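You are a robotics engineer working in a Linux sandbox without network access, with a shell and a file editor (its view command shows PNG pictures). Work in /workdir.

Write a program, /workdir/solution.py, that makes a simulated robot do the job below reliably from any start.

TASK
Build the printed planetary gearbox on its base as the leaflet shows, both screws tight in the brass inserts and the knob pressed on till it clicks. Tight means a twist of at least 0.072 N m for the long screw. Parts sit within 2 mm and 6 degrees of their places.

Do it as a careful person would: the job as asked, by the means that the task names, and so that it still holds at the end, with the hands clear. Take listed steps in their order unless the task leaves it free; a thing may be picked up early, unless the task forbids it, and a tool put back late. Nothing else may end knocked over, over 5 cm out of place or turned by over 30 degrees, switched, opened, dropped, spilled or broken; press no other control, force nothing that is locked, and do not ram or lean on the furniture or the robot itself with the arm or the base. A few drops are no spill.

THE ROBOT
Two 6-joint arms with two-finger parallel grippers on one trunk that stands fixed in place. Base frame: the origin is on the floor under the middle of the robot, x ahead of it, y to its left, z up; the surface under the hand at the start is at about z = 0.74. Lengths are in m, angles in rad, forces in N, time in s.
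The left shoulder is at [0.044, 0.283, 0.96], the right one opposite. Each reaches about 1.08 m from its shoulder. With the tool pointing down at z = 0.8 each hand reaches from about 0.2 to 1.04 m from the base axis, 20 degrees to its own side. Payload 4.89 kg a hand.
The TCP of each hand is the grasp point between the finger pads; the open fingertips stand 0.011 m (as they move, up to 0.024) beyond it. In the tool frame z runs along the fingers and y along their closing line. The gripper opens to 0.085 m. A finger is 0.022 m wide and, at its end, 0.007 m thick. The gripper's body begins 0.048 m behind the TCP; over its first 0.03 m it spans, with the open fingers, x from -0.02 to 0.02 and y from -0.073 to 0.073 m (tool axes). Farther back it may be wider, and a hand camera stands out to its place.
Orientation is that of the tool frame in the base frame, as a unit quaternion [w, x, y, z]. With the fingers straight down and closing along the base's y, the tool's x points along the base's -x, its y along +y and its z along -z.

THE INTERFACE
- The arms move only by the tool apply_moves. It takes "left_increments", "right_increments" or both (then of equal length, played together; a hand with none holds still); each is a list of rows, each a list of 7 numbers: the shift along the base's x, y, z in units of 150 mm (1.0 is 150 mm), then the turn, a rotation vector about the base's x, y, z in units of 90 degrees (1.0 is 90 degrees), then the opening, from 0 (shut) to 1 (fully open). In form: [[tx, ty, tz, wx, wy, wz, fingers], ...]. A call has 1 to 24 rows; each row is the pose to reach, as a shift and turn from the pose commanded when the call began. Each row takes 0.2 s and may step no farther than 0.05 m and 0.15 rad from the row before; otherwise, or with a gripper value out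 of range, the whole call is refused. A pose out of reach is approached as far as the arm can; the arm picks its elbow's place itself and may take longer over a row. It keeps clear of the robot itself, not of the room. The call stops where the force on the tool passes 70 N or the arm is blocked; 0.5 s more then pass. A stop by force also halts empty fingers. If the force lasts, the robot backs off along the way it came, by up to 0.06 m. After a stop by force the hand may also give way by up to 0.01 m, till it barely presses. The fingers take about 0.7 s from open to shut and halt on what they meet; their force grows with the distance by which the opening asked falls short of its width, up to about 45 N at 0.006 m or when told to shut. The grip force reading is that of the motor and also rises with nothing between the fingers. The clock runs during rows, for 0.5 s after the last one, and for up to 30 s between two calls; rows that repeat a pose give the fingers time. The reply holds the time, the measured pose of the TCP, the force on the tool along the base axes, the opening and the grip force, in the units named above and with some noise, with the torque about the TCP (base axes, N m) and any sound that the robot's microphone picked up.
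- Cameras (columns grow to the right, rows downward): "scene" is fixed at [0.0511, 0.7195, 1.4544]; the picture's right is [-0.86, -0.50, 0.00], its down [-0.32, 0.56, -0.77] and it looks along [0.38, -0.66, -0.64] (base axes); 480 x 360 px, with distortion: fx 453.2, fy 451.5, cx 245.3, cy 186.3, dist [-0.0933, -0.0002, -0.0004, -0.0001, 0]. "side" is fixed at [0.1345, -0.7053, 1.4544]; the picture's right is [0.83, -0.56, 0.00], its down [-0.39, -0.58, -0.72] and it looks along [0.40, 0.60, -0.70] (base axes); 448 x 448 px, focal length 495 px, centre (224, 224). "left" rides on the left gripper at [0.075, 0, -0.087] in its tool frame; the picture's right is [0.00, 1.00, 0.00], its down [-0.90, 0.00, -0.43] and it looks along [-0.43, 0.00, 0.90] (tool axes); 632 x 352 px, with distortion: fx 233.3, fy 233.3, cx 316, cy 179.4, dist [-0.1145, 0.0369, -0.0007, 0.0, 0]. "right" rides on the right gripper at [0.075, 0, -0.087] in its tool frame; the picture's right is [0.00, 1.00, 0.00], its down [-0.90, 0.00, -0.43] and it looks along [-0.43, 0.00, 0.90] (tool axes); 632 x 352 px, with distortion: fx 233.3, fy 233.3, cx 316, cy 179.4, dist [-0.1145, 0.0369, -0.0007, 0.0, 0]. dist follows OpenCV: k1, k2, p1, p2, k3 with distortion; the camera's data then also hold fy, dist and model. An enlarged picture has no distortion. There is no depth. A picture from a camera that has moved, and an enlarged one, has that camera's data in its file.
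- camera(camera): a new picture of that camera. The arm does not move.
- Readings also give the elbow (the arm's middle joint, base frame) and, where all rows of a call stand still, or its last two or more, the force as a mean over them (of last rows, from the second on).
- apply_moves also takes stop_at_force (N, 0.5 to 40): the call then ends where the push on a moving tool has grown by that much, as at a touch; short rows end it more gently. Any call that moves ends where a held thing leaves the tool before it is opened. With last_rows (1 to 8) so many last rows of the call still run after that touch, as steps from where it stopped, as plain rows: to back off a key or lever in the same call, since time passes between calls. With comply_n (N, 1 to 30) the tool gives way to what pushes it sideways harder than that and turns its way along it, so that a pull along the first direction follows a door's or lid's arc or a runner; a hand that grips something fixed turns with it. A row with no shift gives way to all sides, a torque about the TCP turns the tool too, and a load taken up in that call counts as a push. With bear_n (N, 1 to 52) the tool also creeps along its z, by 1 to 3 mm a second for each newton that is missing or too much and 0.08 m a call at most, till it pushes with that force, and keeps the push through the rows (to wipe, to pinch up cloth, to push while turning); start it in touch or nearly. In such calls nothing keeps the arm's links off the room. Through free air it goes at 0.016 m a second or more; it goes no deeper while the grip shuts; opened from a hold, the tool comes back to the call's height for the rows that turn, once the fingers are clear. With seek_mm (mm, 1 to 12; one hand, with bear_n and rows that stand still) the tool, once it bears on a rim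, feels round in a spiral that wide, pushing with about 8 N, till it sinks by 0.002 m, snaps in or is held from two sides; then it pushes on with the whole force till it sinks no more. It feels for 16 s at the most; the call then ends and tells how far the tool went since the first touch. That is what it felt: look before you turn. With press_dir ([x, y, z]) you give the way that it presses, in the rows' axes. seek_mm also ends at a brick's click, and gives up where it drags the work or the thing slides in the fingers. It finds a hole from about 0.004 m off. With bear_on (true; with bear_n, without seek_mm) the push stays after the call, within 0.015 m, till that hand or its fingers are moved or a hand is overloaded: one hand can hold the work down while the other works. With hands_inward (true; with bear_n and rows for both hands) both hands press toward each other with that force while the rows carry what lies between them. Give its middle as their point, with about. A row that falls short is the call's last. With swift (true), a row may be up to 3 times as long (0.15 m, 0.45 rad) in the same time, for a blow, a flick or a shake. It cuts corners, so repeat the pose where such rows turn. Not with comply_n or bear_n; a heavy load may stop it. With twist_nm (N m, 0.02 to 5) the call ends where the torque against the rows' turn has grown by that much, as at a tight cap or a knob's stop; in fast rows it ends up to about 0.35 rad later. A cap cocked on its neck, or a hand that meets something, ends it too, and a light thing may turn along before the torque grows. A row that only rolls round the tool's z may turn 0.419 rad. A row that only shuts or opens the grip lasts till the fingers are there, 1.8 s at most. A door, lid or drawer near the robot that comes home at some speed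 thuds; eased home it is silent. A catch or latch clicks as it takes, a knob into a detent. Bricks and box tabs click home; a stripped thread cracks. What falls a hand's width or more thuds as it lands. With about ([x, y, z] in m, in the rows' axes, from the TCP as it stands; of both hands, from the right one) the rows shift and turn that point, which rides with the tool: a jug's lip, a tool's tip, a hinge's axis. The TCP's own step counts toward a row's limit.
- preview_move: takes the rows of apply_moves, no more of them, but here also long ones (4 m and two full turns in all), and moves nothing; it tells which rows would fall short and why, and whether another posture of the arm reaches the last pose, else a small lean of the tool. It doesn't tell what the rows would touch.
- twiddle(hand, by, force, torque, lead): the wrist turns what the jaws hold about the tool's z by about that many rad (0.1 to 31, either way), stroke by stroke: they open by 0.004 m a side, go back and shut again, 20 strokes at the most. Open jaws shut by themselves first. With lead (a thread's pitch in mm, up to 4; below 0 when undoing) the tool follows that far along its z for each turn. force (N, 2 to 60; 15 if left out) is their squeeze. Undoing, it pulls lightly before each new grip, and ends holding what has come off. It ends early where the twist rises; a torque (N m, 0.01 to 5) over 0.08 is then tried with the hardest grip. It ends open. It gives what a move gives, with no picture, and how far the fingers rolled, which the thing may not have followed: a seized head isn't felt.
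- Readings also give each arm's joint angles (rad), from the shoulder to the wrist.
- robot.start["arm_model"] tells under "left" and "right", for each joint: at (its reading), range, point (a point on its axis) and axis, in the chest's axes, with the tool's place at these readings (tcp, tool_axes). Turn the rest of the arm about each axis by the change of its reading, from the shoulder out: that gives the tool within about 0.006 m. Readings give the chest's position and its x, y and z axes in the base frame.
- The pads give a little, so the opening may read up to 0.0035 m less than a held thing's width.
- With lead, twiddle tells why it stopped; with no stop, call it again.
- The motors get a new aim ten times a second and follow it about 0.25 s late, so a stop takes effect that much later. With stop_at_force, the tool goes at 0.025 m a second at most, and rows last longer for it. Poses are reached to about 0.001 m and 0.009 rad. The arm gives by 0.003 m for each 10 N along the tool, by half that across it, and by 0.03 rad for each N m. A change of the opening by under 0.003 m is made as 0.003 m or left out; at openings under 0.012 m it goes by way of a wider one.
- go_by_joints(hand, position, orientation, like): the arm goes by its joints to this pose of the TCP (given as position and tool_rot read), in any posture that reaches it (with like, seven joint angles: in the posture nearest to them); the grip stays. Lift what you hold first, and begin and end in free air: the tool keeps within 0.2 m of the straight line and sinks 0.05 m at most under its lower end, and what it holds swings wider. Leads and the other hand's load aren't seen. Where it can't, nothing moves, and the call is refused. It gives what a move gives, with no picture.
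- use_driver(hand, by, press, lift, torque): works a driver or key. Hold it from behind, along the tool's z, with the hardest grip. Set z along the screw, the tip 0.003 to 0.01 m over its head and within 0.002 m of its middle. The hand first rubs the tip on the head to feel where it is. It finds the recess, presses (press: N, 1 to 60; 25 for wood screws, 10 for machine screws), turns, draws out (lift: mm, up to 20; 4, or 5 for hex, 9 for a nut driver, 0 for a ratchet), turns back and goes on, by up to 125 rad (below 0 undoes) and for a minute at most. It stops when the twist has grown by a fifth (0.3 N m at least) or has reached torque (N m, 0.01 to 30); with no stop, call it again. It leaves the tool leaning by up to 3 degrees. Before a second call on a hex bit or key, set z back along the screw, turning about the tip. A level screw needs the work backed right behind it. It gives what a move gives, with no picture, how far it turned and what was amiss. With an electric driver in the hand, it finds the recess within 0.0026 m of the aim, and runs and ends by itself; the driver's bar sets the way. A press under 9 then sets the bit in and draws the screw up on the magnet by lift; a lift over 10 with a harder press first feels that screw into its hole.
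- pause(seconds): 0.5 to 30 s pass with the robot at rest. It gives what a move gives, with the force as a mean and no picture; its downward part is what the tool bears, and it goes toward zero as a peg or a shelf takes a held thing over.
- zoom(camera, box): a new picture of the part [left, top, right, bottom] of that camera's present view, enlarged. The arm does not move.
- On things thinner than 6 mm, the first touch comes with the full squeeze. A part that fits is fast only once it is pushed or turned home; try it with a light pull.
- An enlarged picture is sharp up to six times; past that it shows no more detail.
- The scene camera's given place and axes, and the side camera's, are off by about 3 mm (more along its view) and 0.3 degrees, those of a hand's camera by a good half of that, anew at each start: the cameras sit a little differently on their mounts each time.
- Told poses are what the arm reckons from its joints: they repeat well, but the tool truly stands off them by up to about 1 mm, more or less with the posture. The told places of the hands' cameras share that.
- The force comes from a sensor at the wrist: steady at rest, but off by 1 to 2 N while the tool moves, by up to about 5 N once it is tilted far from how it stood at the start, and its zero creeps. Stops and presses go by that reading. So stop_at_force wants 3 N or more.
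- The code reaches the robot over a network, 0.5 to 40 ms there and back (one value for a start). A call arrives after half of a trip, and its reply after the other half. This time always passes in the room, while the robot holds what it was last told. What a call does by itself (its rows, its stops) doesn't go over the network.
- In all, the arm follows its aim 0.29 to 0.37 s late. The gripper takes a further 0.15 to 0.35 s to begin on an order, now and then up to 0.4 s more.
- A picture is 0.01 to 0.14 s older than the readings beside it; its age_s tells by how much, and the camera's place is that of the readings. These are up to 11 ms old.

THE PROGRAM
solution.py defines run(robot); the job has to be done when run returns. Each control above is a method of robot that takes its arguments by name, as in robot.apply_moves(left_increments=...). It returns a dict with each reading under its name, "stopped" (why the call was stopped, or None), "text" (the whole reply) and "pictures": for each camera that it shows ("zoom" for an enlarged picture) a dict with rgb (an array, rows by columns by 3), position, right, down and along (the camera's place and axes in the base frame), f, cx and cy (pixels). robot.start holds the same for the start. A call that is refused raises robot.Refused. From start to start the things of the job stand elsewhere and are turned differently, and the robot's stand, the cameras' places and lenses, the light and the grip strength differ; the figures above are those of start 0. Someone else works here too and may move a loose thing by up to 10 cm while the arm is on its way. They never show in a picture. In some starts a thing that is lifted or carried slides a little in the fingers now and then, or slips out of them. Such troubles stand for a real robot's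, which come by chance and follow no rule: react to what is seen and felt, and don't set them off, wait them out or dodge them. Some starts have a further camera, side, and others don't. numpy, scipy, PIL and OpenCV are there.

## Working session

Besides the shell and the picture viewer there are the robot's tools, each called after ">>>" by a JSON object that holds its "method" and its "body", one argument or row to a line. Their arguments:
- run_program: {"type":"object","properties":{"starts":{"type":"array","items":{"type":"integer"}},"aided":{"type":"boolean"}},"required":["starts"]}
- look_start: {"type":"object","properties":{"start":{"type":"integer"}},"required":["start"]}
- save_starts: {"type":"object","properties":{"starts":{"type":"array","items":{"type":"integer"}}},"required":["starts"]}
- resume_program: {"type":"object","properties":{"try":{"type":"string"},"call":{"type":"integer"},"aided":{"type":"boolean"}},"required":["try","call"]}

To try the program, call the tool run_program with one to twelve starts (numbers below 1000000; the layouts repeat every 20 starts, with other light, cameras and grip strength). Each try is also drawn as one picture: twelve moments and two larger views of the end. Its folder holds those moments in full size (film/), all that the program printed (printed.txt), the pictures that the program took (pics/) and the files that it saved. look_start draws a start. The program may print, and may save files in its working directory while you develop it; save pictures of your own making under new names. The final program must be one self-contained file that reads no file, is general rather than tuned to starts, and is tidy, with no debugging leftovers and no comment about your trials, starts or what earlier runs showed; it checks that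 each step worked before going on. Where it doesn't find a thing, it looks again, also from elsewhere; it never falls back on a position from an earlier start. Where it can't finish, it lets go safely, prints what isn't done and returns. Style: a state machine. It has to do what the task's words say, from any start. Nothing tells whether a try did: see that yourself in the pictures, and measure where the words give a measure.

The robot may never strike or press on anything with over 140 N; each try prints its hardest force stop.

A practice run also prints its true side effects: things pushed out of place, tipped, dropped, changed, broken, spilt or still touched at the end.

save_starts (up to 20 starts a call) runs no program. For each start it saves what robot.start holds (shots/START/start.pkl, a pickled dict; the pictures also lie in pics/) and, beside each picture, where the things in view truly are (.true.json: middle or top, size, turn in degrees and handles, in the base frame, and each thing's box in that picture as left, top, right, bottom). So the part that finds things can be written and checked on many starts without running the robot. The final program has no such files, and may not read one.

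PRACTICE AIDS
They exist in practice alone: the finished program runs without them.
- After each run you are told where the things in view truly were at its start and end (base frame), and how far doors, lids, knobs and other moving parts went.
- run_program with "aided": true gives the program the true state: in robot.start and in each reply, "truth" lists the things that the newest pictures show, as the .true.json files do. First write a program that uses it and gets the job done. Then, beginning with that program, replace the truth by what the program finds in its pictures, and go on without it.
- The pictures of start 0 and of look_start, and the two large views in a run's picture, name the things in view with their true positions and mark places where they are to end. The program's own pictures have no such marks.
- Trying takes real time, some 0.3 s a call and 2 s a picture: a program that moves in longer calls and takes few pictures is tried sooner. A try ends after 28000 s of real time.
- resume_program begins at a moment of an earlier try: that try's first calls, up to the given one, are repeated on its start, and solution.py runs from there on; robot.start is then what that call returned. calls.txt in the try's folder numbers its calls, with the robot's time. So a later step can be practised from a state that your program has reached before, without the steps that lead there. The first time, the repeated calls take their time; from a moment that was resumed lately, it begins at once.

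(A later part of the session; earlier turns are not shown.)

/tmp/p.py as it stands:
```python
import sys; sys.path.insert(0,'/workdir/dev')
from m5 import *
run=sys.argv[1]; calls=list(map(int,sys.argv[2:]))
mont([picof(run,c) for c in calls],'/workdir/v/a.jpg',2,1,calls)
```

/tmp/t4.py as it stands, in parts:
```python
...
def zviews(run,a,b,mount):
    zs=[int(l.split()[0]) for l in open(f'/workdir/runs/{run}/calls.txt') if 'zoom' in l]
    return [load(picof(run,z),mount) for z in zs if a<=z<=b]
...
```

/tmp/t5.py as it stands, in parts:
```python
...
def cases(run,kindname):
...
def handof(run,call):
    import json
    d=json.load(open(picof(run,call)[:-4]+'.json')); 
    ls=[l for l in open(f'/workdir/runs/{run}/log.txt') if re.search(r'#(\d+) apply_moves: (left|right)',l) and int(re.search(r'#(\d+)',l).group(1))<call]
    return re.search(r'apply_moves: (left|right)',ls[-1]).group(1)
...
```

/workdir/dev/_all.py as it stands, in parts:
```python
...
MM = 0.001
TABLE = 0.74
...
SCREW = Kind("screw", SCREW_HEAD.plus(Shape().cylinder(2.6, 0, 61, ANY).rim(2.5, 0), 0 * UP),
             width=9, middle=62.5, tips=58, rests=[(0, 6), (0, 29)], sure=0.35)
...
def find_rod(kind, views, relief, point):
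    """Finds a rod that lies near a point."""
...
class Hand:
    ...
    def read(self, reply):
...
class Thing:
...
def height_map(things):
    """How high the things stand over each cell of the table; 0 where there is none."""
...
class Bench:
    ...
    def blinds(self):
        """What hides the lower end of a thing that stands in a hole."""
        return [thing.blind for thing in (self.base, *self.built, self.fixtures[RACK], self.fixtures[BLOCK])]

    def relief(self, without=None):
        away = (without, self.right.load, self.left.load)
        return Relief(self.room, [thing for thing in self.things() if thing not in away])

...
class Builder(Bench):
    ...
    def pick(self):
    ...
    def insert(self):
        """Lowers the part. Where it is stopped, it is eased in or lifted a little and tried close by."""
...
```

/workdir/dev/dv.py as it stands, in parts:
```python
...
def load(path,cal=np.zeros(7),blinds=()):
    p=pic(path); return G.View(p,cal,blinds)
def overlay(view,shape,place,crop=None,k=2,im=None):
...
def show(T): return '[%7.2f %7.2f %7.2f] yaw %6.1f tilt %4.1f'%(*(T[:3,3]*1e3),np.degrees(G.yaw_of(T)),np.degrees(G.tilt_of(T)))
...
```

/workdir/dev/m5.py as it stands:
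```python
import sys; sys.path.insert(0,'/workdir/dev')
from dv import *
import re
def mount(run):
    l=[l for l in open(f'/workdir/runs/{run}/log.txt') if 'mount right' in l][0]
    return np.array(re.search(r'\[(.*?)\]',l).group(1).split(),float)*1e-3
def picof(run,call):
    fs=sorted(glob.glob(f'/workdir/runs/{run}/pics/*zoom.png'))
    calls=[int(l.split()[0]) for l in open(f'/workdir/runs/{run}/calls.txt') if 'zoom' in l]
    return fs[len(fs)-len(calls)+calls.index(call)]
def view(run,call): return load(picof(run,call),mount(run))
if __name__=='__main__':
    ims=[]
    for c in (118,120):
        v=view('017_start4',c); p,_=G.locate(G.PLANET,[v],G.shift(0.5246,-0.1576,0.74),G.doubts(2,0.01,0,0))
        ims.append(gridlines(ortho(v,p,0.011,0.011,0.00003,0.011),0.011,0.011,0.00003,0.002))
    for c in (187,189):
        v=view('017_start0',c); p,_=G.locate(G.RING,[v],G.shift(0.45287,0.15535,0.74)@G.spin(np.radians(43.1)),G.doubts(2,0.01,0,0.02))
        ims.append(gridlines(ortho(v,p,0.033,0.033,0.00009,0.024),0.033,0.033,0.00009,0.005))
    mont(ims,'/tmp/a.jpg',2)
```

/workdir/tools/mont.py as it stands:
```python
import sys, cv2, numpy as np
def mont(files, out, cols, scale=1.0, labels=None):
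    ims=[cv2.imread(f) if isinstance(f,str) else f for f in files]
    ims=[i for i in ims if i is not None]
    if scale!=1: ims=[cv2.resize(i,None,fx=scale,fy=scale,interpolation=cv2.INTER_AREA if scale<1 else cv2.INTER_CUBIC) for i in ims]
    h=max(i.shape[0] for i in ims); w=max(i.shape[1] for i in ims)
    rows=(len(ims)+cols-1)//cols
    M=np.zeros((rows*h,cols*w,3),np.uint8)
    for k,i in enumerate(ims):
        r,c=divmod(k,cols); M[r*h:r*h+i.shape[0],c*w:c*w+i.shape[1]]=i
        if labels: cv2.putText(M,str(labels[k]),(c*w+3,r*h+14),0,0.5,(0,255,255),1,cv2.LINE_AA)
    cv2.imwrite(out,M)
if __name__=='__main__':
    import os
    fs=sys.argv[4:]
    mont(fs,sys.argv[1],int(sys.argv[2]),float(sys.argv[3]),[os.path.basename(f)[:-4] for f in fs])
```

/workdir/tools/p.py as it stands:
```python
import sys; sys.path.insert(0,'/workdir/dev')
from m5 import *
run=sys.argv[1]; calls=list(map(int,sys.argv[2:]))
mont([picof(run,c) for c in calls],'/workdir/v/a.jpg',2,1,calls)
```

View /workdir/v/a.jpg

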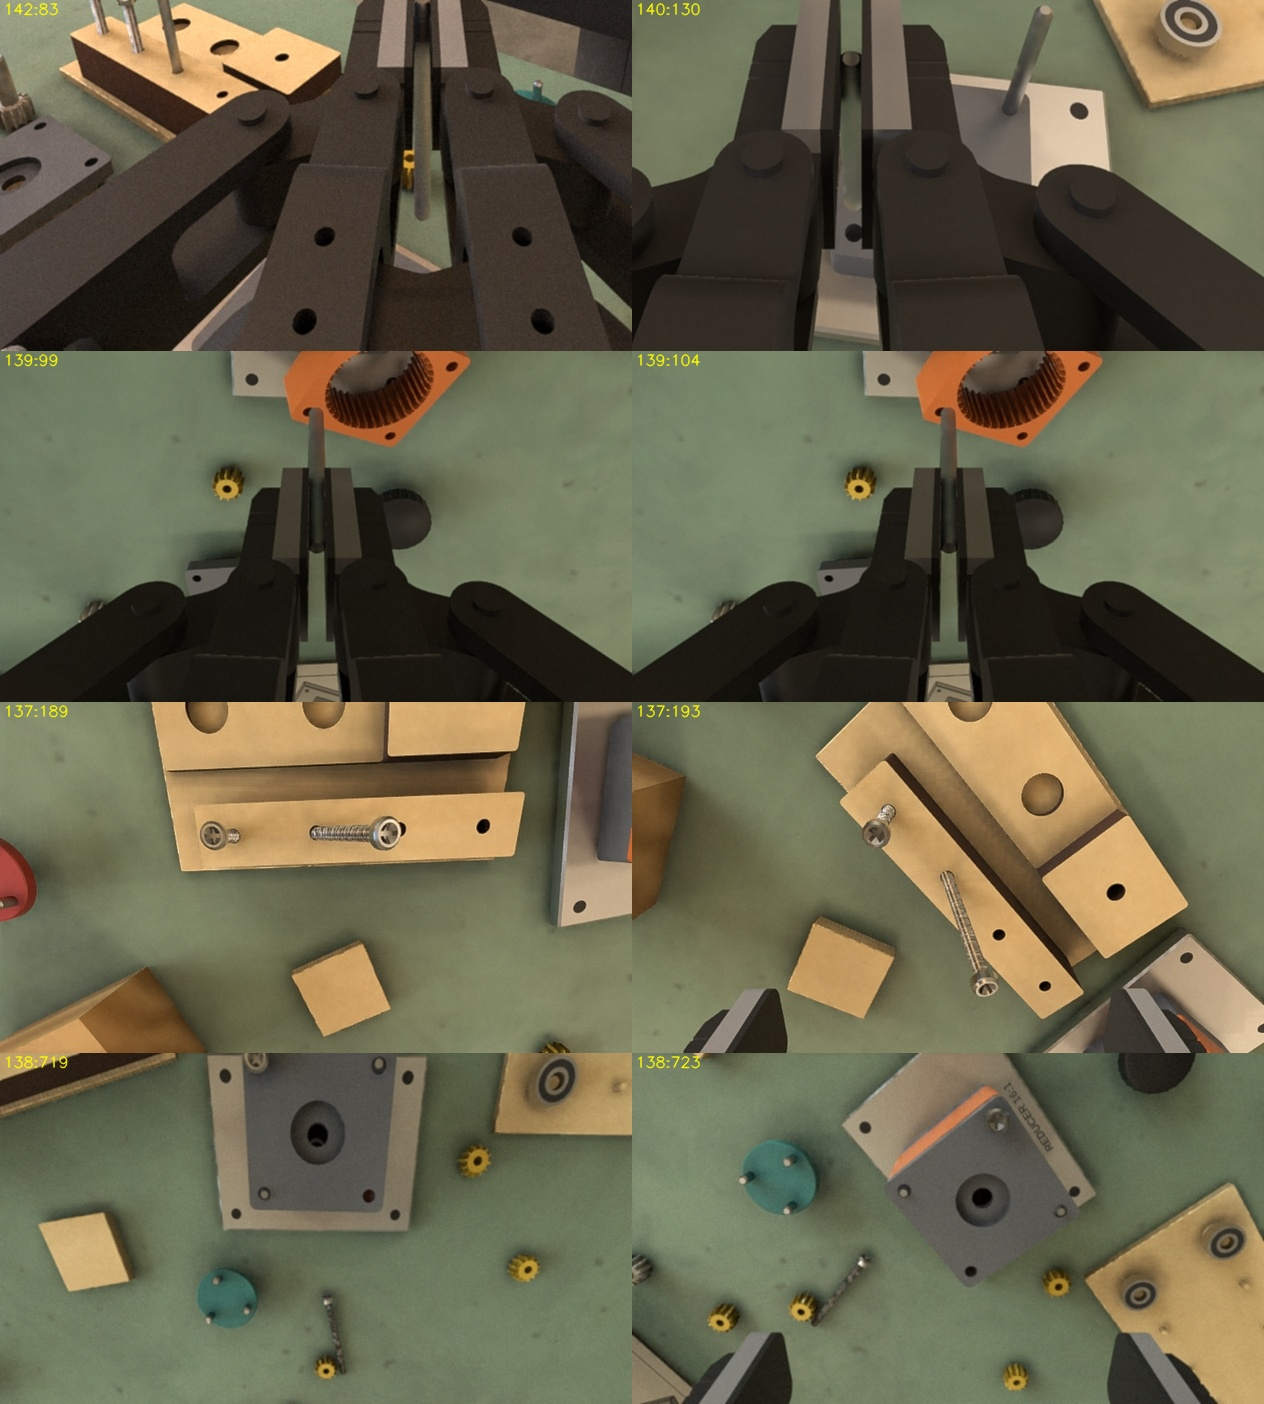

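```bash
cd /workdir; grep -H "slipped" runs/02[2-9]*/log.txt runs/030*/log.txt runs/033*/printed.txt 2>/dev/null | grep -v "^runs/02[5678]" | cut -c6-100; echo; awk '/== search \[screw/||/inspect/||/== choose \[screw/' runs/036_start138/log.txt | awk '{ if ($1=="inspect") printf "   %s at %.0f %.0f\n",$2,substr($4,1)-$(NF-2),$5-$(NF-1); else print }' | head -90; sed -n 1,60p /tmp/t4.py
```

```text
022_start41/log.txt:planet 2 of stage 1: it slipped out of the fingers
022_start42/log.txt:the bearing in the base: it slipped out of the fingers
022_start44/log.txt:planet 1 of stage 1: it slipped out of the fingers
022_start44/log.txt:the screws tightened and the driver back in its block: it slipped out of th
023_start73/log.txt:planet 2 of stage 1: it slipped out of the fingers
023_start74/log.txt:planet 3 of stage 1: it slipped out of the fingers
023_start74/log.txt:dowel 1: it slipped out of the fingers
029_start105/log.txt:the bearing in the base: it slipped out of the fingers
030_start110/log.txt:planet 1 of stage 2: it slipped out of the fingers
030_start110/log.txt:the bearing in the cover: it slipped out of the fingers
030_start114/log.txt:the cover: it slipped out of the fingers
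030_start114/log.txt:the cover: it slipped out of the fingers
030_start115/log.txt:planet 1 of stage 1: it slipped out of the fingers
030_start115/log.txt:dowel 2: it slipped out of the fingers

   #129 at 568 -7
== choose [screw 1] call 175 t=345 real 538 cpu 75
== choose [screw 1] call 193 t=372 real 563 cpu 75
== search [screw 1] call 193 t=372 real 563 cpu 75
   #199 at 458 -195
   #224 at 512 -164
   #230 at 553 -80
   #236 at 547 -200
   #242 at 553 -36
   #248 at 568 -224
   #254 at 541 -151
   #260 at 490 -71
   #266 at 458 -195
== choose [screw 1] call 270 t=524 real 759 cpu 111
== search [screw 1] call 270 t=524 real 759 cpu 111
   #276 at 458 -195
   #299 at 490 -71
   #305 at 458 -195
== choose [screw 1] call 309 t=599 real 874 cpu 130
== search [screw 1] call 309 t=599 real 874 cpu 130
   #315 at 458 -195
   #338 at 512 -164
   #344 at 553 -80
   #350 at 544 -199
   #356 at 568 -220
   #362 at 553 -34
   #368 at 542 -154
   #374 at 490 -71
   #380 at 458 -195
== choose [screw 1] call 380 t=737 real 1063 cpu 166
== choose [screw 1] call 391 t=756 real 1082 cpu 167
== search [screw 1] call 391 t=756 real 1082 cpu 167
   #397 at 489 -71
   #420 at 511 -164
   #426 at 553 -80
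   #432 at 553 -198
   #438 at 554 -32
   #444 at 566 -226
   #450 at 542 -163
   #456 at 490 -71
   #462 at 489 -71
== choose [screw 1] call 462 t=892 real 1258 cpu 202
== choose [screw 1] call 470 t=908 real 1274 cpu 205
== search [screw 1] call 470 t=908 real 1274 cpu 205
   #476 at 502 -129
   #499 at 490 -71
   #505 at 502 -129
== choose [screw 1] call 505 t=974 real 1360 cpu 223
== choose [screw 1] call 515 t=1005 real 1390 cpu 230
== search [screw 1] call 515 t=1005 real 1390 cpu 230
   #521 at 490 -102
   #546 at 512 -164
   #552 at 553 -80
   #558 at 546 -199
   #564 at 568 -222
   #570 at 553 -34
   #576 at 542 -154
   #582 at 490 -71
   #588 at 490 -102
== choose [screw 1] call 588 t=1146 real 1581 cpu 264
== choose [screw 1] call 596 t=1164 real 1598 cpu 268
== search [screw 1] call 596 t=1164 real 1598 cpu 268
   #602 at 517 -176
   #625 at 512 -164
   #631 at 553 -80
   #637 at 553 -198
   #643 at 566 -226
   #649 at 486 -181
   #655 at 553 -34
   #661 at 490 -71
   #667 at 517 -176
== choose [screw 1] call 667 t=1305 real 1801 cpu 307
== choose [screw 2] call 701 t=1379 real 1964 cpu 315
== choose [screw 2] call 717 t=1406 real 2001 cpu 315
== search [screw 2] call 717 t=1406 real 2001 cpu 315
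   #723 at 507 -71
   #748 at 582 -60
   #754 at 556 -79
   #760 at 556 -40
   #766 at 562 -206
   #772 at 564 -238
   #778 at 612 -49
   #784 at 490 -71
   #790 at 507 -71
== choose [screw 2] call 794 t=1554 real 2206 cpu 347
== search [screw 2] call 794 t=1554 real 2206 cpu 347
   #800 at 507 -71
   #823 at 490 -71
   #829 at 507 -71
== choose [screw 2] call 833 t=1626 real 2326 cpu 364
import sys; sys.path.insert(0,'/workdir/dev')
from m5 import *
from a import st
from gearbox import *
def zviews(run,a,b,mount):
    zs=[int(l.split()[0]) for l in open(f'/workdir/runs/{run}/calls.txt') if 'zoom' in l]
    return [load(picof(run,z),mount) for z in zs if a<=z<=b]
if __name__=='__main__':
    ims=[]
    B=st('035_start135',181); views=zviews('035_start135',182,187,B.hand.mount)
    for x in (0.448,):
        p=shift(x,0.1526,0.747)@lean(np.radians(102.7))
        f=fit(SUN.shape,views,p,doubts(3,2,0.1,0),2*MM,UP*0.02); print(show(f.place),f.share,f.count)
        ims+=[overlay(v,SUN.shape,f.place,crop=480,k=3) for v in views]
    B=st('035_start134',178); views=zviews('035_start134',179,184,B.hand.mount); B2=st('035_start134',276)
    B3=st('035_start134',267); p=B3.part.place
    f=fit(KNOB.shape,views,p,doubts(3,2,0.1,0),2*MM,UP*0.01); print(show(f.place),f.share,f.count)
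    ims+=[overlay(v,KNOB.shape,f.place,crop=480,k=3) for v in views]
    mont(ims,'/workdir/v/a.jpg',3)
```

```bash
cd /workdir; cat > /tmp/t6.py <<'E'
import sys; sys.path.insert(0,'/tmp')
from t5 import *
import time
ims=[]
for run,call,p in (('036_start138',748,(582,-60)),('036_start138',778,(612,-49)),('036_start138',224,(512,-164)),('036_start138',649,(486,-181))):
    B=st(run,call); hand=getattr(B,handof(run,call)); views=zviews(run,call-5,call,hand.mount)
    for v in views: v.blinds=B.blinds()
    rel=B.relief(B.part); t=time.time()
    f=find_rod(SCREW,views,rel,np.r_[p[0]*MM,p[1]*MM,TABLE+0.0045]); print(run,call,show(f.place),f.share,time.time()-t)
    ims+=[overlay(v,SCREW.shape,f.place,crop=480,k=1.5) for v in views]
mont(ims,'/workdir/v/a.jpg',3)
E
python3 /tmp/t6.py; grep -n "def overlay" -A22 dev/dv.py
```

```text
036_start138 748 [ 643.00  -46.82  742.66] yaw -166.2 tilt 88.3 0.1849700578009521 2.0492496490478516
036_start138 778 [ 643.20  -46.48  742.66] yaw -165.3 tilt 88.3 0.20034031855123308 1.8419978618621826
036_start138 224 [ 466.97 -129.44  752.66] yaw    0.7 tilt 88.3 0.2085014291538409 1.3891229629516602
036_start138 649 [ 487.21 -185.73  742.66] yaw   20.8 tilt 88.3 0.22040516856862513 1.3249118328094482
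19:def overlay(view,shape,place,crop=None,k=2,im=None):
20-    im=cv2.resize(view.rgb[:,:,::-1],None,fx=k,fy=k,interpolation=cv2.INTER_CUBIC) if im is None else im
21-    pts,n,px,w=view.match(shape,place,1.8)
22-    uv=view.project(G.carry(place,pts)); e=np.abs(((uv-px)*n).sum(1))
23-    al=min(1.5,max(0.6,0.15e-3*view.scale(place[:3,3])))
24-    for p,ok in zip(uv,(w>0.4)&(e<al)):
25-        cv2.circle(im,tuple((((p+.5)*k-.5)*16).astype(int)),16,(0,255,0) if ok else (255,0,255),-1,cv2.LINE_AA,4)
26-    if crop and len(uv):
27-        c=((uv.min(0)+uv.max(0))/2*k).astype(int); h=int(max((uv.max(0)-uv.min(0)).max()*k*0.62,30))
28-        im=cv2.resize(cv2.getRectSubPix(im,(2*h,2*h),tuple(map(float,c))),(crop,crop),interpolation=cv2.INTER_AREA)
29-    elif crop: im=np.zeros((crop,crop,3),np.uint8)
30-    return im
31-def ortho(view,place,hx,hy,res,z=0):
32-    X,Y=np.meshgrid(np.arange(-hx,hx,res),-np.arange(-hy,hy,res))
33-    uv=view.project(G.carry(place,np.stack([X,Y,0*X+z],-1))).astype(np.float32)
34-    return cv2.remap(view.rgb,uv[...,0],uv[...,1],cv2.INTER_CUBIC)[:,:,::-1].copy()
35-def gridlines(im,hx,hy,res,every=0.01):
36-    for x in np.arange(-int(hx/every),int(hx/every)+1):
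37-        u=int(round((x*every+hx)/res)); cv2.line(im,(u,0),(u,6),(0,255,255)); cv2.putText(im,str(int(round(x*every*1000))),(u-8,18),0,0.3,(0,255,255))
38-    for y in np.arange(-int(hy/every),int(hy/every)+1):
39-        v=int(round((hy-y*every)/res)); cv2.line(im,(0,v),(6,v),(0,255,255)); cv2.putText(im,str(int(round(y*every*1000))),(8,v+3),0,0.3,(0,255,255))
40-    return im
41-def show(T): return '[%7.2f %7.2f %7.2f] yaw %6.1f tilt %4.1f'%(*(T[:3,3]*1e3),np.degrees(G.yaw_of(T)),np.degrees(G.tilt_of(T)))
```

View /workdir/v/a.jpg

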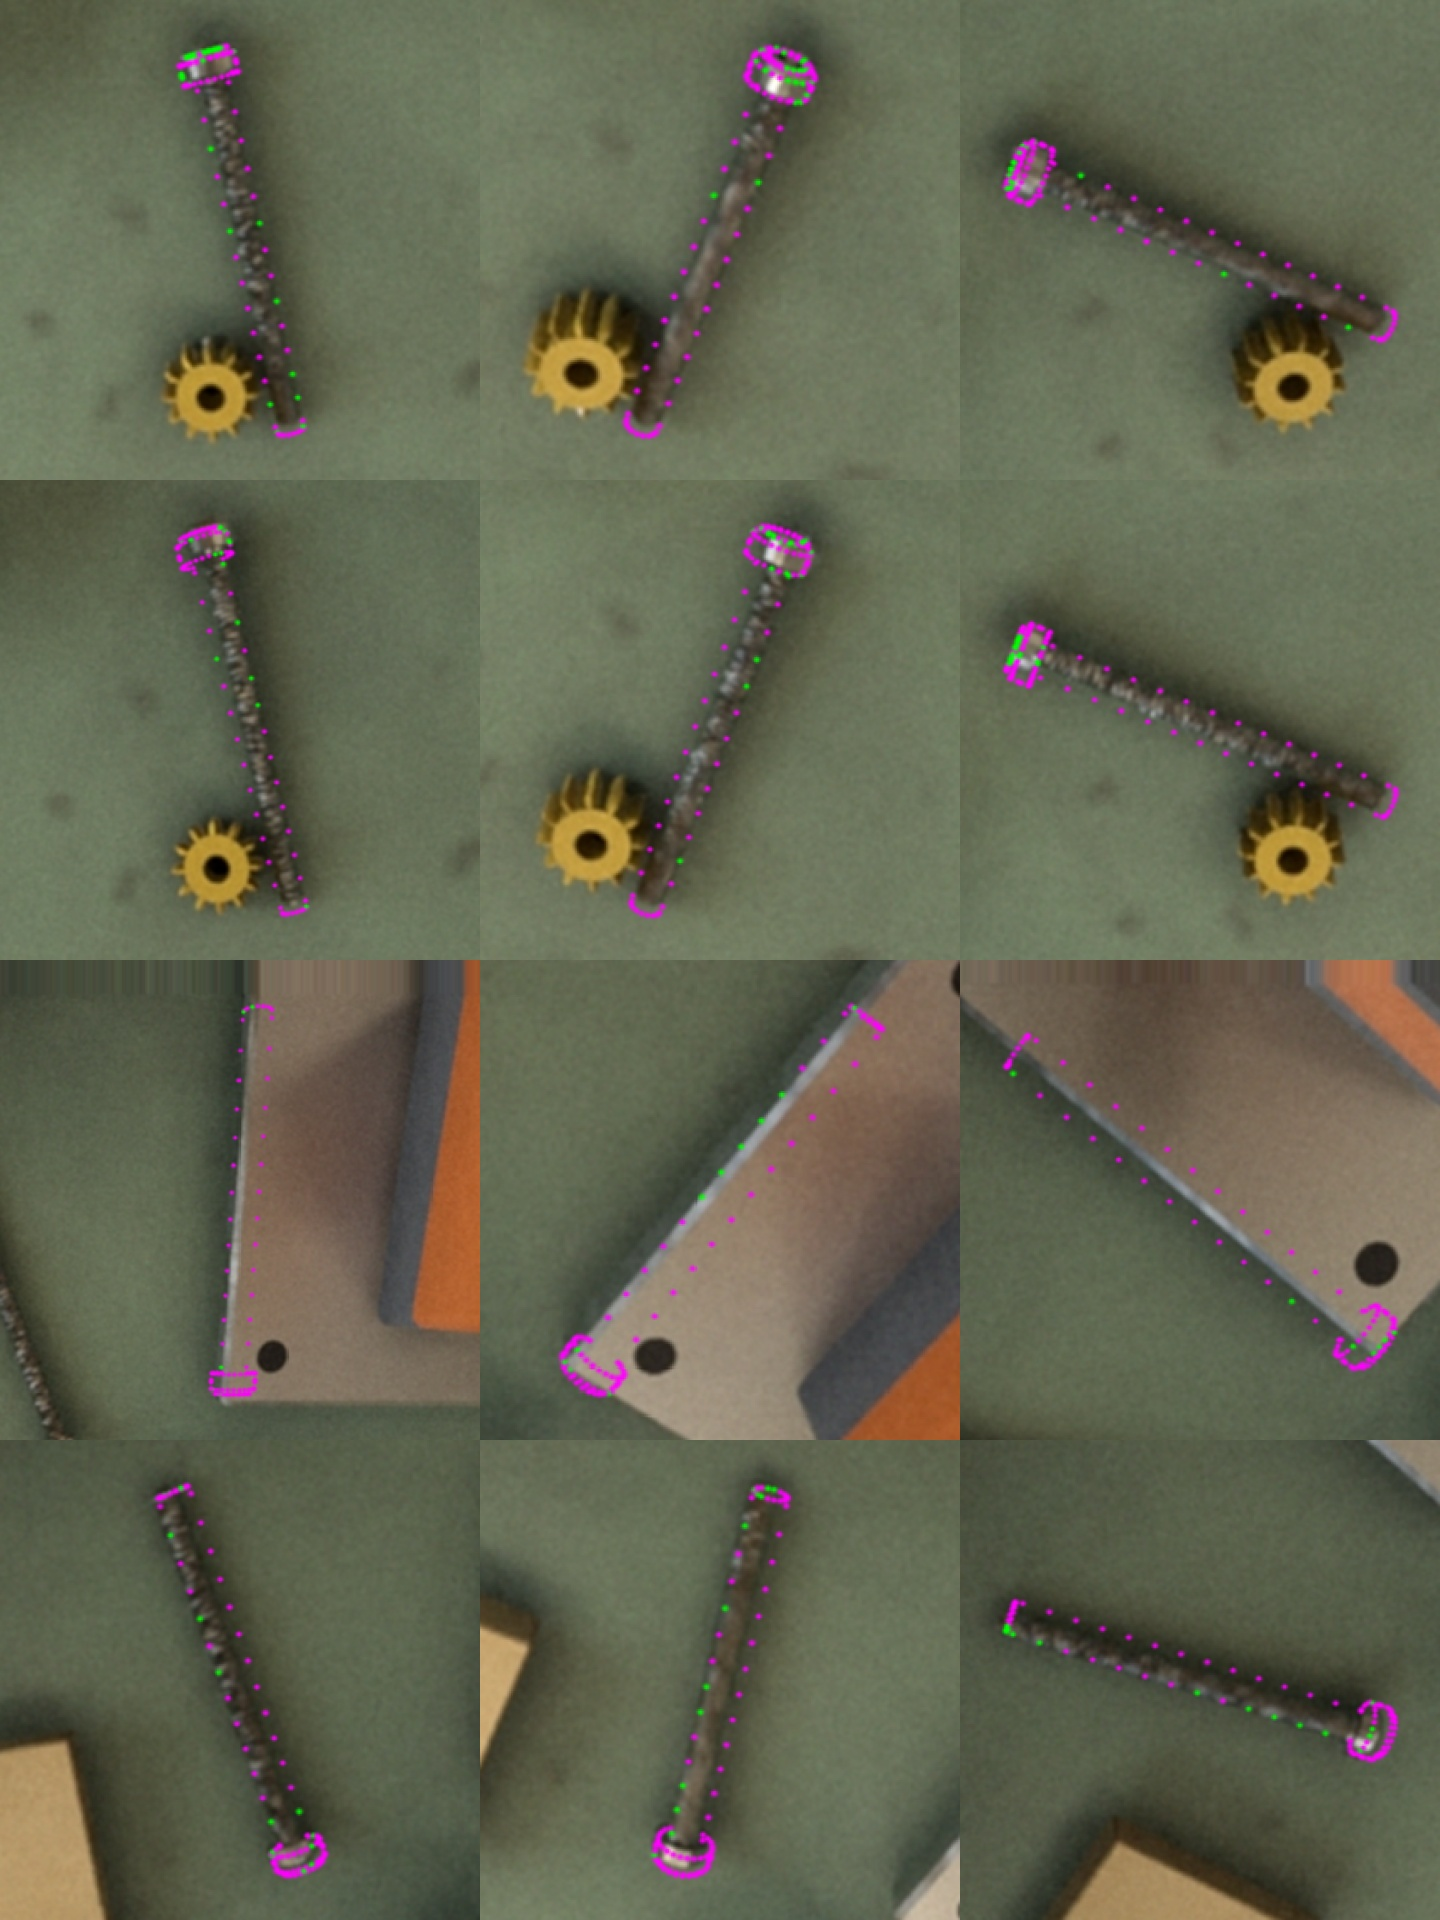

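```bash
cd /workdir; nproc; cat > /tmp/t7.py <<'E'
import sys; sys.path.insert(0,'/tmp')
from t5 import *
import glob,os
for f in sorted(glob.glob('/workdir/runs/0[23]*/log.txt')):
    run=f.split('/')[-2]
    if run<'023': continue
    txt=open(f).read()
    for name in ('dowel','screw '):
        cs=[c for c in cases(run,'search ['+name)]
        if cs:
            plans=re.findall(r'== choose \['+name+r'[^\n]*call (\d+)[^\n]*\n\s+plan \w+ .*? part \[(.*?)\] yaw\s+(\S+) tilt\s*(\S+)\n== pick[^\n]*\n(?:[^=].*\n)*== (\w+)',txt)
            print(run,name,len(cs),[c[0] for c in cs][:12]); 
            for p in plans:
                if float(p[3])>3: print('      ',p)
E
python3 /tmp/t7.py
```

```text
2
023_start74 dowel 44 [277, 300, 306, 312, 318, 324, 330, 338, 362, 368, 376, 399]
028_start80 dowel 43 [69, 94, 100, 106, 112, 118, 128, 151, 157, 167, 190, 196]
       ('252', ' 794.08 -120.60  742.50', '127.8', '90.0', 'recover')
       ('262', ' 794.02 -120.66  742.50', '-53.5', '90.0', 'recover')
       ('306', ' 869.78 -172.24  742.50', '140.9', '90.0', 'recover')
       ('317', ' 871.85 -177.32  742.50', '137.6', '90.0', 'recover')
       ('439', ' 922.27 -168.72  742.50', '177.2', '90.0', 'recover')
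       ('449', ' 919.47 -168.31  742.50', '176.9', '90.0', 'recover')
       ('524', ' 918.74 -151.13  742.50', '-0.7', '90.0', 'recover')
028_start82 dowel 3 [68, 111, 128]
       ('88', ' 380.84 -111.99  742.50', '115.7', '90.0', 'carry')
       ('111', ' 387.57 -126.38  742.50', '115.5', '90.0', 'recover')
       ('141', ' 389.00 -126.50  742.50', '114.2', '90.0', 'carry')
028_start85 dowel 4 [69, 94, 141, 164]
       ('118', ' 450.46  -54.22  752.50', '-5.9', '90.0', 'carry')
       ('164', ' 383.01  -65.60  754.50', '132.0', '90.0', 'carry')
028_start87 dowel 9 [68, 93, 99, 105, 111, 154, 171, 194, 200]
       ('132', ' 395.82  -88.92  752.50', '102.3', '90.0', 'carry')
       ('154', ' 470.84 -199.00  742.50', '99.4', '90.0', 'recover')
030_start115 dowel 1 [209]
035_start130 dowel 2 [65, 83]
036_start137 screw  44 [193, 218, 224, 230, 236, 242, 248, 254, 260, 274, 297, 303]
       ('260', ' 445.91  -78.54  752.19', '-163.3', '64.8', 'recover')
       ('303', ' 404.66  -82.89  746.54', '-0.0', '7.0', 'recover')
       ('596', ' 390.60  -92.24  784.39', '14.2', '119.8', 'recover')
036_start138 screw  72 [199, 224, 230, 236, 242, 248, 254, 260, 266, 276, 299, 305]
       ('462', ' 534.34 -129.54  752.66', '179.9', '88.3', 'recover')
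       ('588', ' 486.48 -187.68  742.66', '20.6', '88.3', 'recover')
036_start140 dowel 2 [89, 114]
       ('114', ' 287.62 -106.36  742.41', '83.1', '68.2', 'carry')
036_start141 dowel 2 [94, 115]
       ('115', ' 481.56  -35.36  742.50', '90.5', '90.0', 'recover')
036_start141 screw  35 [345, 368, 374, 380, 386, 462, 485, 491, 497, 503, 509, 515]
       ('386', ' 410.42 -321.62  742.66', '110.4', '88.3', 'carry')
036_start142 dowel 1 [68]
       ('68', ' 388.87 -127.55  742.50', '167.2', '90.0', 'carry')
```

```bash
cd /workdir; grep -v "^      \|^    [a-z_]* *#" runs/036_start141/log.txt | sed -n '28,200p' | cut -c1-150 | grep -v "== \(release\|check\|insert\)"; cat > /tmp/t8.py <<'E'
import sys; sys.path.insert(0,'/tmp')
from t5 import *
import pickle
S=[('023_start74','dowel',(277,300,306,312,318,324)),('028_start80','dowel',(69,94,100,106,112)),('028_start82','dowel',(68,111,128)),('028_start85','dowel',(69,94,141,164)),
   ('028_start87','dowel',(68,93,99,105,111,154)),('030_start115','dowel',(209,)),('036_start140','dowel',(89,114)),('036_start141','dowel',(94,115)),('036_start142','dowel',(68,)),
   ('036_start137','screw ',(193,218,236,248,254)),('036_start138','screw ',(199,224,230,254,260,649,748,778,754,784)),('036_start141','screw ',(345,368,374,380,386,462,485,491,497,503,509,515))]
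out=[]
for run,name,calls in S:
    for call,p,tilt,share in cases(run,'search ['+name):
        if call not in calls: continue
        try: B=st(run,call)
        except Exception as e: print(run,call,repr(e)); continue
        hand=getattr(B,handof(run,call)); views=zviews(run,call-5,call,hand.mount)
        things=[(t.kind.name,t.place) for t in B.things() if t is not B.part]
        blinds=[(t.kind.name,t.place) for t in (B.base,*B.built,B.fixtures[RACK],B.fixtures[BLOCK])]
        out.append((run,call,name.strip(),p,views,things,blinds))
pickle.dump(out,open('/tmp/rods.pkl','wb')); print(len(out))
E
python3 /tmp/t8.py
```

```text
    cover [ 404.62 -214.80  750.00] yaw   79.4 tilt  0.0
    knob [ 481.30 -227.77  740.00] yaw   -0.0 tilt  0.0
    mount right [-2.2745  1.3605  0.2597  2.2279 -0.4145  0.826   2.0405]
    mount left [ 2.3765  0.9229  0.6581 -1.3493  0.6871  0.2119  1.3077]
== choose [dowel 1] call 46 t=126 real 261 cpu 58
    plan left [ 327.06 -224.35  822.42] yaw  -13.1 tilt  0.0 part [ 327.06 -224.35  746.00] yaw  -88.1 tilt  0.0
== pick [dowel 1] call 46 t=126 real 261 cpu 59
== carry [dowel 1] call 55 t=143 real 280 cpu 59
== choose [dowel 2] call 67 t=163 real 309 cpu 60
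    plan right [ 328.22 -259.33  822.42] yaw    1.9 tilt  0.0 part [ 328.22 -259.33  746.00] yaw  -88.1 tilt  0.0
== pick [dowel 2] call 69 t=170 real 315 cpu 60
== carry [dowel 2] call 81 t=192 real 338 cpu 60
DROP at [ 395.70 -125.78  820.93] yaw  -88.1 tilt  0.1
dowel 2: it slipped out of the fingers
== recover [dowel 2] call 84 t=198 real 345 cpu 60
== choose [dowel 2] call 88 t=204 real 352 cpu 60
== search [dowel 2] call 88 t=204 real 352 cpu 60
== choose [dowel 2] call 94 t=213 real 363 cpu 62
    plan left [ 453.06 -159.79  767.12] yaw  -22.8 tilt 18.4 part [ 394.72 -135.29  742.50] yaw  157.2 tilt 90.0
== pick [dowel 2] call 95 t=226 real 383 cpu 69
== carry [dowel 2] call 105 t=247 real 410 cpu 70
== set_down [dowel 2] call 105 t=247 real 410 cpu 70
== choose [dowel 2] call 109 t=257 real 427 cpu 71
== search [dowel 2] call 109 t=257 real 427 cpu 71
== choose [dowel 2] call 115 t=268 real 446 cpu 72
    plan left [ 480.87   39.93  764.93] yaw   90.5 tilt 47.0 part [ 481.56  -35.36  742.50] yaw   90.5 tilt 90.0
== pick [dowel 2] call 115 t=268 real 449 cpu 76
dowel 2: the fingers met something
== recover [dowel 2] call 121 t=285 real 468 cpu 77
== choose [dowel 2] call 125 t=290 real 473 cpu 77
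    plan right [ 480.65   39.93  764.93] yaw   90.4 tilt 47.0 part [ 481.17  -35.36  742.50] yaw   90.4 tilt 90.0
== pick [dowel 2] call 127 t=302 real 493 cpu 82
== carry [dowel 2] call 137 t=325 real 521 cpu 83
== choose [the lower ring] call 148 t=346 real 554 cpu 84
    plan right [ 443.11  181.61  767.48] yaw   27.4 tilt  0.0 part [ 443.11  181.61  740.00] yaw   27.4 tilt  0.0
== pick [the lower ring] call 148 t=346 real 554 cpu 84
== carry [the lower ring] call 157 t=361 real 570 cpu 85
== choose [the upper ring] call 168 t=385 real 600 cpu 85
    plan right [ 275.49 -105.53  767.48] yaw   84.1 tilt  0.0 part [ 275.49 -105.53  740.00] yaw   84.1 tilt  0.0
== pick [the upper ring] call 168 t=385 real 600 cpu 85
== carry [the upper ring] call 177 t=400 real 617 cpu 86
== choose [the cover] call 188 t=421 real 643 cpu 86
    plan right [ 404.62 -214.80  770.28] yaw  -10.6 tilt  0.0 part [ 404.62 -214.80  750.00] yaw   79.4 tilt  0.0
== pick [the cover] call 188 t=421 real 643 cpu 86
== carry [the cover] call 197 t=434 real 657 cpu 87
DROP at [ 394.48 -113.10  839.73] yaw   79.4 tilt  0.3
the cover: it slipped out of the fingers
== recover [the cover] call 200 t=441 real 664 cpu 87
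== choose [the cover] call 204 t=447 real 668 cpu 87
== search [the cover] call 204 t=447 real 668 cpu 87
== choose [the cover] call 233 t=532 real 833 cpu 147
    plan right [ 390.77 -165.09  764.48] yaw   84.2 tilt 13.3 part [ 389.86 -161.87  752.61] yaw  -74.3 tilt 173.1
== pick [the cover] call 233 t=532 real 838 cpu 151
== carry [the cover] call 242 t=570 real 890 cpu 154
== set_down [the cover] call 242 t=570 real 890 cpu 154
== choose [the cover] call 247 t=586 real 917 cpu 157
== search [the cover] call 247 t=586 real 917 cpu 157
== choose [the cover] call 254 t=600 real 951 cpu 171
    plan right [ 493.33   22.99  760.19] yaw  119.8 tilt 51.0 part [ 497.23   16.26  747.61] yaw  162.0 tilt 179.8
== pick [the cover] call 254 t=600 real 953 cpu 172
== carry [the cover] call 265 t=636 real 990 cpu 173
== set_down [the cover] call 265 t=636 real 990 cpu 173
== choose [the cover] call 270 t=651 real 1015 cpu 175
== search [the cover] call 270 t=651 real 1015 cpu 175
== choose [the cover] call 276 t=663 real 1040 cpu 186
    plan right [ 471.53   61.48  760.14] yaw  -60.0 tilt  0.3 part [ 471.45   61.44  739.87] yaw   30.0 tilt  0.3
== pick [the cover] call 276 t=663 real 1040 cpu 186
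== carry [the cover] call 285 t=686 real 1064 cpu 186
== choose [screw 1] call 295 t=704 real 1097 cpu 187
    plan right [ 330.55 -329.29  828.49] yaw    1.9 tilt  0.0 part [ 330.55 -329.29  746.00] yaw  -88.1 tilt  0.0
== pick [screw 1] call 295 t=704 real 1098 cpu 187
== carry [screw 1] call 305 t=720 real 1116 cpu 188
== choose [screw 2] call 319 t=747 real 1165 cpu 189
    plan right [ 329.39 -294.31  828.49] yaw   16.9 tilt  0.0 part [ 329.39 -294.31  746.00] yaw  -88.1 tilt  0.0
== pick [screw 2] call 319 t=747 real 1165 cpu 189
== carry [screw 2] call 332 t=766 real 1187 cpu 189
DROP at [ 363.33 -195.62  821.65] yaw  -88.1 tilt  0.7
screw 2: it slipped out of the fingers
== recover [screw 2] call 335 t=772 real 1196 cpu 189
== choose [screw 2] call 339 t=777 real 1203 cpu 189
== search [screw 2] call 339 t=777 real 1203 cpu 189
== choose [screw 2] call 386 t=871 real 1330 cpu 215
    plan right [ 386.48 -257.29  766.63] yaw  -69.6 tilt  4.8 part [ 410.42 -321.62  742.66] yaw  110.4 tilt 88.3
== pick [screw 2] call 386 t=871 real 1338 cpu 220
== carry [screw 2] call 396 t=897 real 1367 cpu 223
screw 2: it does not go in
== recover [screw 2] call 431 t=950 real 1467 cpu 224
== carry [screw 2] call 434 t=953 real 1475 cpu 224
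screw 2: it does not sit in its place
== recover [screw 2] call 452 t=988 real 1605 cpu 226
== choose [screw 2] call 456 t=994 real 1609 cpu 226
== search [screw 2] call 456 t=994 real 1609 cpu 226
screw 2: it is not to be seen
== recover [screw 2] call 527 t=1138 real 1818 cpu 263
== choose [screw 2] call 531 t=1145 real 1826 cpu 263
== search [screw 2] call 531 t=1145 real 1826 cpu 263
screw 2: it is not to be seen
== recover [screw 2] call 602 t=1280 real 2054 cpu 293
== choose [screw 2] call 606 t=1287 real 2061 cpu 293
== search [screw 2] call 606 t=1287 real 2061 cpu 293
screw 2: it is not to be seen
== recover [screw 2] call 641 t=1353 real 2161 cpu 308
== choose [screw 2] call 645 t=1360 real 2167 cpu 308
== search [screw 2] call 645 t=1360 real 2167 cpu 308
screw 2: it is not to be seen
stopped as asked
END index 6 calls 716 real 2409 cpu 342 mem 372 Traceback (most recent call last):
  File "/tmp/t8.py", line 13, in <module>
    hand=getattr(B,handof(run,call)); views=zviews(run,call-5,call,hand.mount)
                   ~~~~~~^^^^^^^^^^
  File "/tmp/t5.py", line 17, in handof
    return re.search(r'apply_moves: (left|right)',ls[-1]).group(1)
                                                  ~~^^^^
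IndexError: list index out of range
```

```bash
cd /workdir; awk '/== carry \[screw 2\] call 396/,/== search \[screw 2\] call 456/' runs/036_start141/log.txt | grep -v "joints allow" | cut -c1-175 | head -90; python3 tools/p.py 036_start141 399 400 433 434 448 452 2>&1 | tail -1; grep zoom runs/036_start141/calls.txt | awk '$1>390 && $1<463 {printf "%s ",$1}'
```

```text
== carry [screw 2] call 396 t=897 real 1367 cpu 223
    grasp          #399 [ 412.58  -47.27  855.22] yaw  -89.7 tilt  0.1 share 0.41  in tool  0.03 -0.01 -0.02 
    measure_stack  #400 [ 392.01  -71.54  740.00] yaw   94.8 tilt  0.0 share 0.56  moved  1.67 -1.16 -0.00
== insert [screw 2] call 400 t=907 real 1383 cpu 224
      go<insert            #401 r [ 412.77  -25.86  925.34] yaw   87.3 tilt 91.4 err  -0.7   0.1  -0.2 F   1.2   2.3   0.5 w 8.8 T -0.28 
      go<insert            #402 r [ 412.87  -25.76  898.84] yaw   87.1 tilt 91.5 err  -0.6   0.2  -0.2 F   1.3   2.4   0.8 w 8.8 T -0.30 
      settle<insert        #403 r [ 413.87  -26.46  899.14] yaw   87.1 tilt 91.5 err   0.1  -0.5  -0.1 F   1.5   2.4   0.9 w 8.8 T -0.29 
      settle<insert        #404 r [ 413.17  -25.96  899.04] yaw   87.3 tilt 91.4 err  -0.2  -0.5  -0.1 F   1.5   2.3   1.1 w 8.8 T -0.34 
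      go<insert            #405 r [ 413.07  -25.96  895.14] yaw   87.1 tilt 91.5 err  -0.3  -0.5  61.1 F   1.3   2.1   1.8 w 8.8 T -0.31 STOP
      go<rise              #406 r [ 413.47  -25.26  898.04] yaw   87.1 tilt 91.5 err   0.1   0.2  -0.1 F   1.3   2.3   0.5 w 8.8 T -0.27 
      go<insert            #407 r [ 413.47  -25.26  898.04] yaw   87.3 tilt 91.4 err  -0.4  -0.5  -0.1 F   1.2   2.3   0.4 w 8.8 T -0.32 
      go<insert            #408 r [ 413.57  -25.26  895.04] yaw   87.3 tilt 91.4 err  -0.3  -0.5  61.0 F   1.1   2.0   1.5 w 8.8 T -0.25 STOP
      go<rise              #409 r [ 413.57  -25.26  898.34] yaw   87.1 tilt 91.5 err  -0.3  -0.5   0.3 F   1.5   2.3   0.6 w 8.8 T -0.30 
      go<insert            #410 r [ 412.17  -25.36  898.34] yaw   87.8 tilt 91.4 err  -0.0   0.3   0.3 F   1.5   2.1   0.1 w 8.8 T -0.35 
      go<insert            #411 r [ 412.27  -25.56  895.04] yaw   87.8 tilt 91.4 err   0.1   0.1  61.0 F   1.3   2.2   1.7 w 8.8 T -0.31 STOP
      go<rise              #412 r [ 412.17  -25.66  898.14] yaw   87.6 tilt 91.5 err  -0.0  -0.0   0.1 F   1.4   2.1   0.5 w 8.8 T -0.32 
      go<insert            #413 r [ 414.37  -25.76  897.84] yaw   86.6 tilt 91.4 err  -0.2   0.1  -0.2 F   1.5   2.3   0.6 w 8.8 T -0.34 
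      go<insert            #414 r [ 414.57  -25.76  895.04] yaw   86.6 tilt 91.4 err   0.0   0.1  61.0 F   1.2   2.1   1.2 w 8.8 T -0.26 STOP
      go<rise              #415 r [ 414.57  -25.86  898.04] yaw   86.7 tilt 91.5 err   0.0   0.0   0.0 F   1.4   2.4   0.5 w 8.8 T -0.33 
      go<insert            #416 r [ 412.67  -24.76  898.04] yaw   86.7 tilt 91.5 err  -0.4  -0.4   0.0 F   1.8   2.3   0.4 w 8.8 T -0.36 
      go<insert            #417 r [ 412.77  -25.16  895.04] yaw   86.7 tilt 91.5 err  -0.3  -0.8  61.0 F   1.4   1.8   2.1 w 8.8 T -0.34 STOP
      go<rise              #418 r [ 413.17  -24.26  898.04] yaw   86.6 tilt 91.4 err   0.1   0.1   0.0 F   1.5   1.9   0.7 w 8.8 T -0.32 
      go<insert            #419 r [ 412.77  -26.36  898.04] yaw   87.6 tilt 91.5 err   0.2   0.2   0.0 F   1.5   2.4   0.4 w 8.8 T -0.32 
      go<insert            #420 r [ 412.67  -26.46  894.84] yaw   87.8 tilt 91.4 err   0.1   0.1  60.8 F   1.4   2.1   1.7 w 8.8 T -0.32 STOP
      go<rise              #421 r [ 412.67  -26.56  897.84] yaw   87.8 tilt 91.4 err   0.1  -0.0   0.0 F   1.5   1.9   0.3 w 8.8 T -0.33 
      go<insert            #422 r [ 414.87  -24.96  897.64] yaw   86.7 tilt 91.5 err   0.1  -0.1  -0.2 F   1.3   2.2   0.5 w 8.8 T -0.27 
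      go<insert            #423 r [ 414.47  -25.46  895.04] yaw   86.9 tilt 91.5 err  -0.3  -0.6  61.0 F   1.4   1.8   1.7 w 8.8 T -0.33 STOP
      go<rise              #424 r [ 414.47  -25.16  898.34] yaw   86.6 tilt 91.4 err  -0.3  -0.3   0.3 F   1.3   2.2   0.4 w 8.8 T -0.32 
      go<insert            #425 r [ 412.07  -25.16  898.14] yaw   86.6 tilt 91.4 err  -0.1  -0.2   0.1 F   1.7   2.2   0.6 w 8.8 T -0.37 
      go<insert            #426 r [ 412.07  -25.36  895.04] yaw   86.9 tilt 91.5 err  -0.1  -0.4  61.0 F   1.6   1.9   1.6 w 8.8 T -0.33 STOP
      go<rise              #427 r [ 411.87  -25.26  898.04] yaw   86.6 tilt 91.4 err  -0.3  -0.3   0.0 F   1.6   2.2   0.5 w 8.8 T -0.30 
      go<insert            #428 r [ 413.57  -26.26  898.04] yaw   87.6 tilt 91.5 err  -0.3   0.5   0.0 F   1.1   2.3   0.1 w 8.8 T -0.27 
      go<insert            #429 r [ 413.47  -26.56  894.84] yaw   87.8 tilt 91.5 err  -0.4   0.2  60.8 F   1.0   1.9   1.7 w 8.8 T -0.29 STOP
      go<rise              #430 r [ 413.77  -26.36  898.14] yaw   87.6 tilt 91.5 err  -0.1   0.4   0.3 F   1.2   2.2   0.7 w 8.8 T -0.29 
      go<insert            #431 r [ 413.67  -23.76  897.94] yaw   86.8 tilt 91.3 err  -0.2   0.1   0.1 F   1.4   2.1   0.6 w 8.8 T -0.31 
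screw 2: it does not go in
== recover [screw 2] call 431 t=950 real 1467 cpu 224
      go<rise              #434 r [ 413.47  -23.66  900.94] yaw   86.8 tilt 91.3 err  -0.2   0.1  -0.2 F   1.4   2.3   0.4 w 8.8 T -0.32 
== carry [screw 2] call 434 t=953 real 1475 cpu 224
    grasp          #436 [ 412.59  -47.69  854.97] yaw  -92.4 tilt  0.0 share 0.44  in tool  0.09  0.00  0.07 
    measure_stack  #437 [ 392.15  -70.68  740.00] yaw   94.8 tilt  0.0 share 0.73  moved  0.13  0.86 -0.00
== insert [screw 2] call 437 t=955 real 1482 cpu 225
      go<insert            #438 r [ 413.42  -24.87  924.67] yaw   87.4 tilt 91.4 err  -0.2   0.1  -0.4 F   1.4   2.2   0.3 w 8.8 T -0.29 
      go<insert            #439 r [ 413.42  -24.87  898.67] yaw   87.4 tilt 91.4 err  -0.2   0.1  -0.3 F   1.4   2.5   0.8 w 8.8 T -0.27 
      go<insert            #440 r [ 413.32  -24.97  894.37] yaw   87.3 tilt 91.5 err  -0.3   0.0  60.4 F   1.5   2.0   1.6 w 8.8 T -0.33 STOP
      go<rise              #441 r [ 413.02  -25.07  897.57] yaw   87.3 tilt 91.4 err  -0.6  -0.1   0.2 F   1.5   2.2   0.4 w 8.8 T -0.33 
      go<insert            #442 r [ 413.82  -23.97  897.37] yaw   87.4 tilt 91.4 err   0.6   0.1   0.0 F   1.7   2.4   0.4 w 8.8 T -0.36 
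      go<insert            #444 r [ 413.32  -22.77  836.17] yaw   87.3 tilt 91.4 err   0.1   1.3   2.2 F   1.7   3.0   0.7 w 8.8 T -0.38 STOP
== release [screw 2] call 444 t=974 real 1586 cpu 225
      set_fingers<let_go   #445 r [ 413.32  -22.77  836.17] yaw   87.3 tilt 91.4 err   0.1   1.3   0.0 F   1.7   2.3   0.6 w 14.0 T -0.34 
      go<rise              #446 r [ 413.42  -22.77  866.67] yaw   87.2 tilt 91.3 err   0.2   1.3   0.5 F   1.6   2.3   0.5 w 14.0 T -0.33 
== check [screw 2] call 446 t=977 real 1593 cpu 225
      go<rise              #447 r [ 413.42  -22.77  896.07] yaw   87.2 tilt 91.3 err   0.2   1.3  -0.1 F   1.6   2.2   0.6 w 14.0 T -0.33 
    check          #448 [ 411.68  -44.46  768.87] yaw  -92.7 tilt  0.2 share 0.15  moved -1.00  1.92 -0.13
    check          #450 [ 411.54  -44.45  768.98] yaw  -92.7 tilt  0.1 share 0.16  moved -1.15  1.93 -0.02
    check          #452 [ 411.37  -44.75  768.99] yaw  -92.7 tilt  0.1 share 0.18  moved -1.32  1.63 -0.01
screw 2: it does not sit in its place
== recover [screw 2] call 452 t=988 real 1605 cpu 226
      set_fingers<back_off #455 r [ 413.32  -44.88  919.11] yaw  -45.6 tilt  0.2 err   0.0   0.0   0.0 F   0.0   0.4   0.3 w 16.8 T 0.00 
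      go<back_off          #456 r [ 413.02  -45.08  959.21] yaw  -45.6 tilt  0.2 err  -0.4  -0.3   0.1 F   0.2   0.3  -0.2 w 16.8 T -0.01 
== choose [screw 2] call 456 t=994 real 1609 cpu 226
== search [screw 2] call 456 t=994 real 1609 cpu 226
ValueError: 433 is not in list
396 399 400 436 437 448 450 452 458 460 462 
```

```bash
cd /workdir; sed -i 's/        hand=getattr(B,handof(run,call)); views=zviews(run,call-5,call,hand.mount)/        try: hand=getattr(B,handof(run,call))\n        except Exception: hand=B.hand\n        views=zviews(run,call-5,call,hand.mount)/' /tmp/t8.py; python3 /tmp/t8.py; cat > /tmp/t9.py <<'E'
import sys; sys.path.insert(0,'/tmp')
from t5 import *
import pickle, gearbox as G
K={v.name:v for v in vars(G).values() if isinstance(v,G.Kind)}
D=pickle.load(open('/tmp/rods.pkl','rb'))
class Rel(G.Relief):
    def __init__(s,things): s.known=G.height_map([G.Thing(K[n],p) for n,p in things])
def go(tag,sel=None,pics=True):
    ims=[];res=[]
    for i,(run,call,name,p,views,things,blinds) in enumerate(D):
        if sel and i not in sel: continue
        kind=K[name]
        for v in views: v.blinds=[(K[n].shape,q) for n,q in blinds]
        f=G.find_rod(kind,views,Rel(things),p); res.append(f)
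        print(i,run[-3:],call,name,show(f.place),'%.2f'%f.share,flush=True)
        im=overlay(views[0],kind.shape,f.place,crop=200,k=1.5); cv2.putText(im,'%d %.2f'%(i,f.share),(2,14),0,0.5,(0,255,255),1,cv2.LINE_AA); ims.append(im)
    mont(ims,'/workdir/v/%s.jpg'%tag,8)
    return res
if __name__=='__main__':
    res=go('a'); pickle.dump([(f.place,f.share) for f in res],open('/tmp/rods0.pkl','wb'))
E
time python3 /tmp/t9.py > /tmp/o9.txt; tail -3 /tmp/o9.txt
```

```text
57
54 141 503 screw [ 408.58 -140.30  752.50] yaw  161.5 tilt 90.0 -0.04
55 141 509 screw [ 484.03 -267.80  742.73] yaw  117.2 tilt 58.5 -0.08
56 141 515 screw [ 415.65  -75.18  828.50] yaw   96.0 tilt 90.0 0.27
real	1m18.023s
user	1m5.030s
sys	0m13.171s
```

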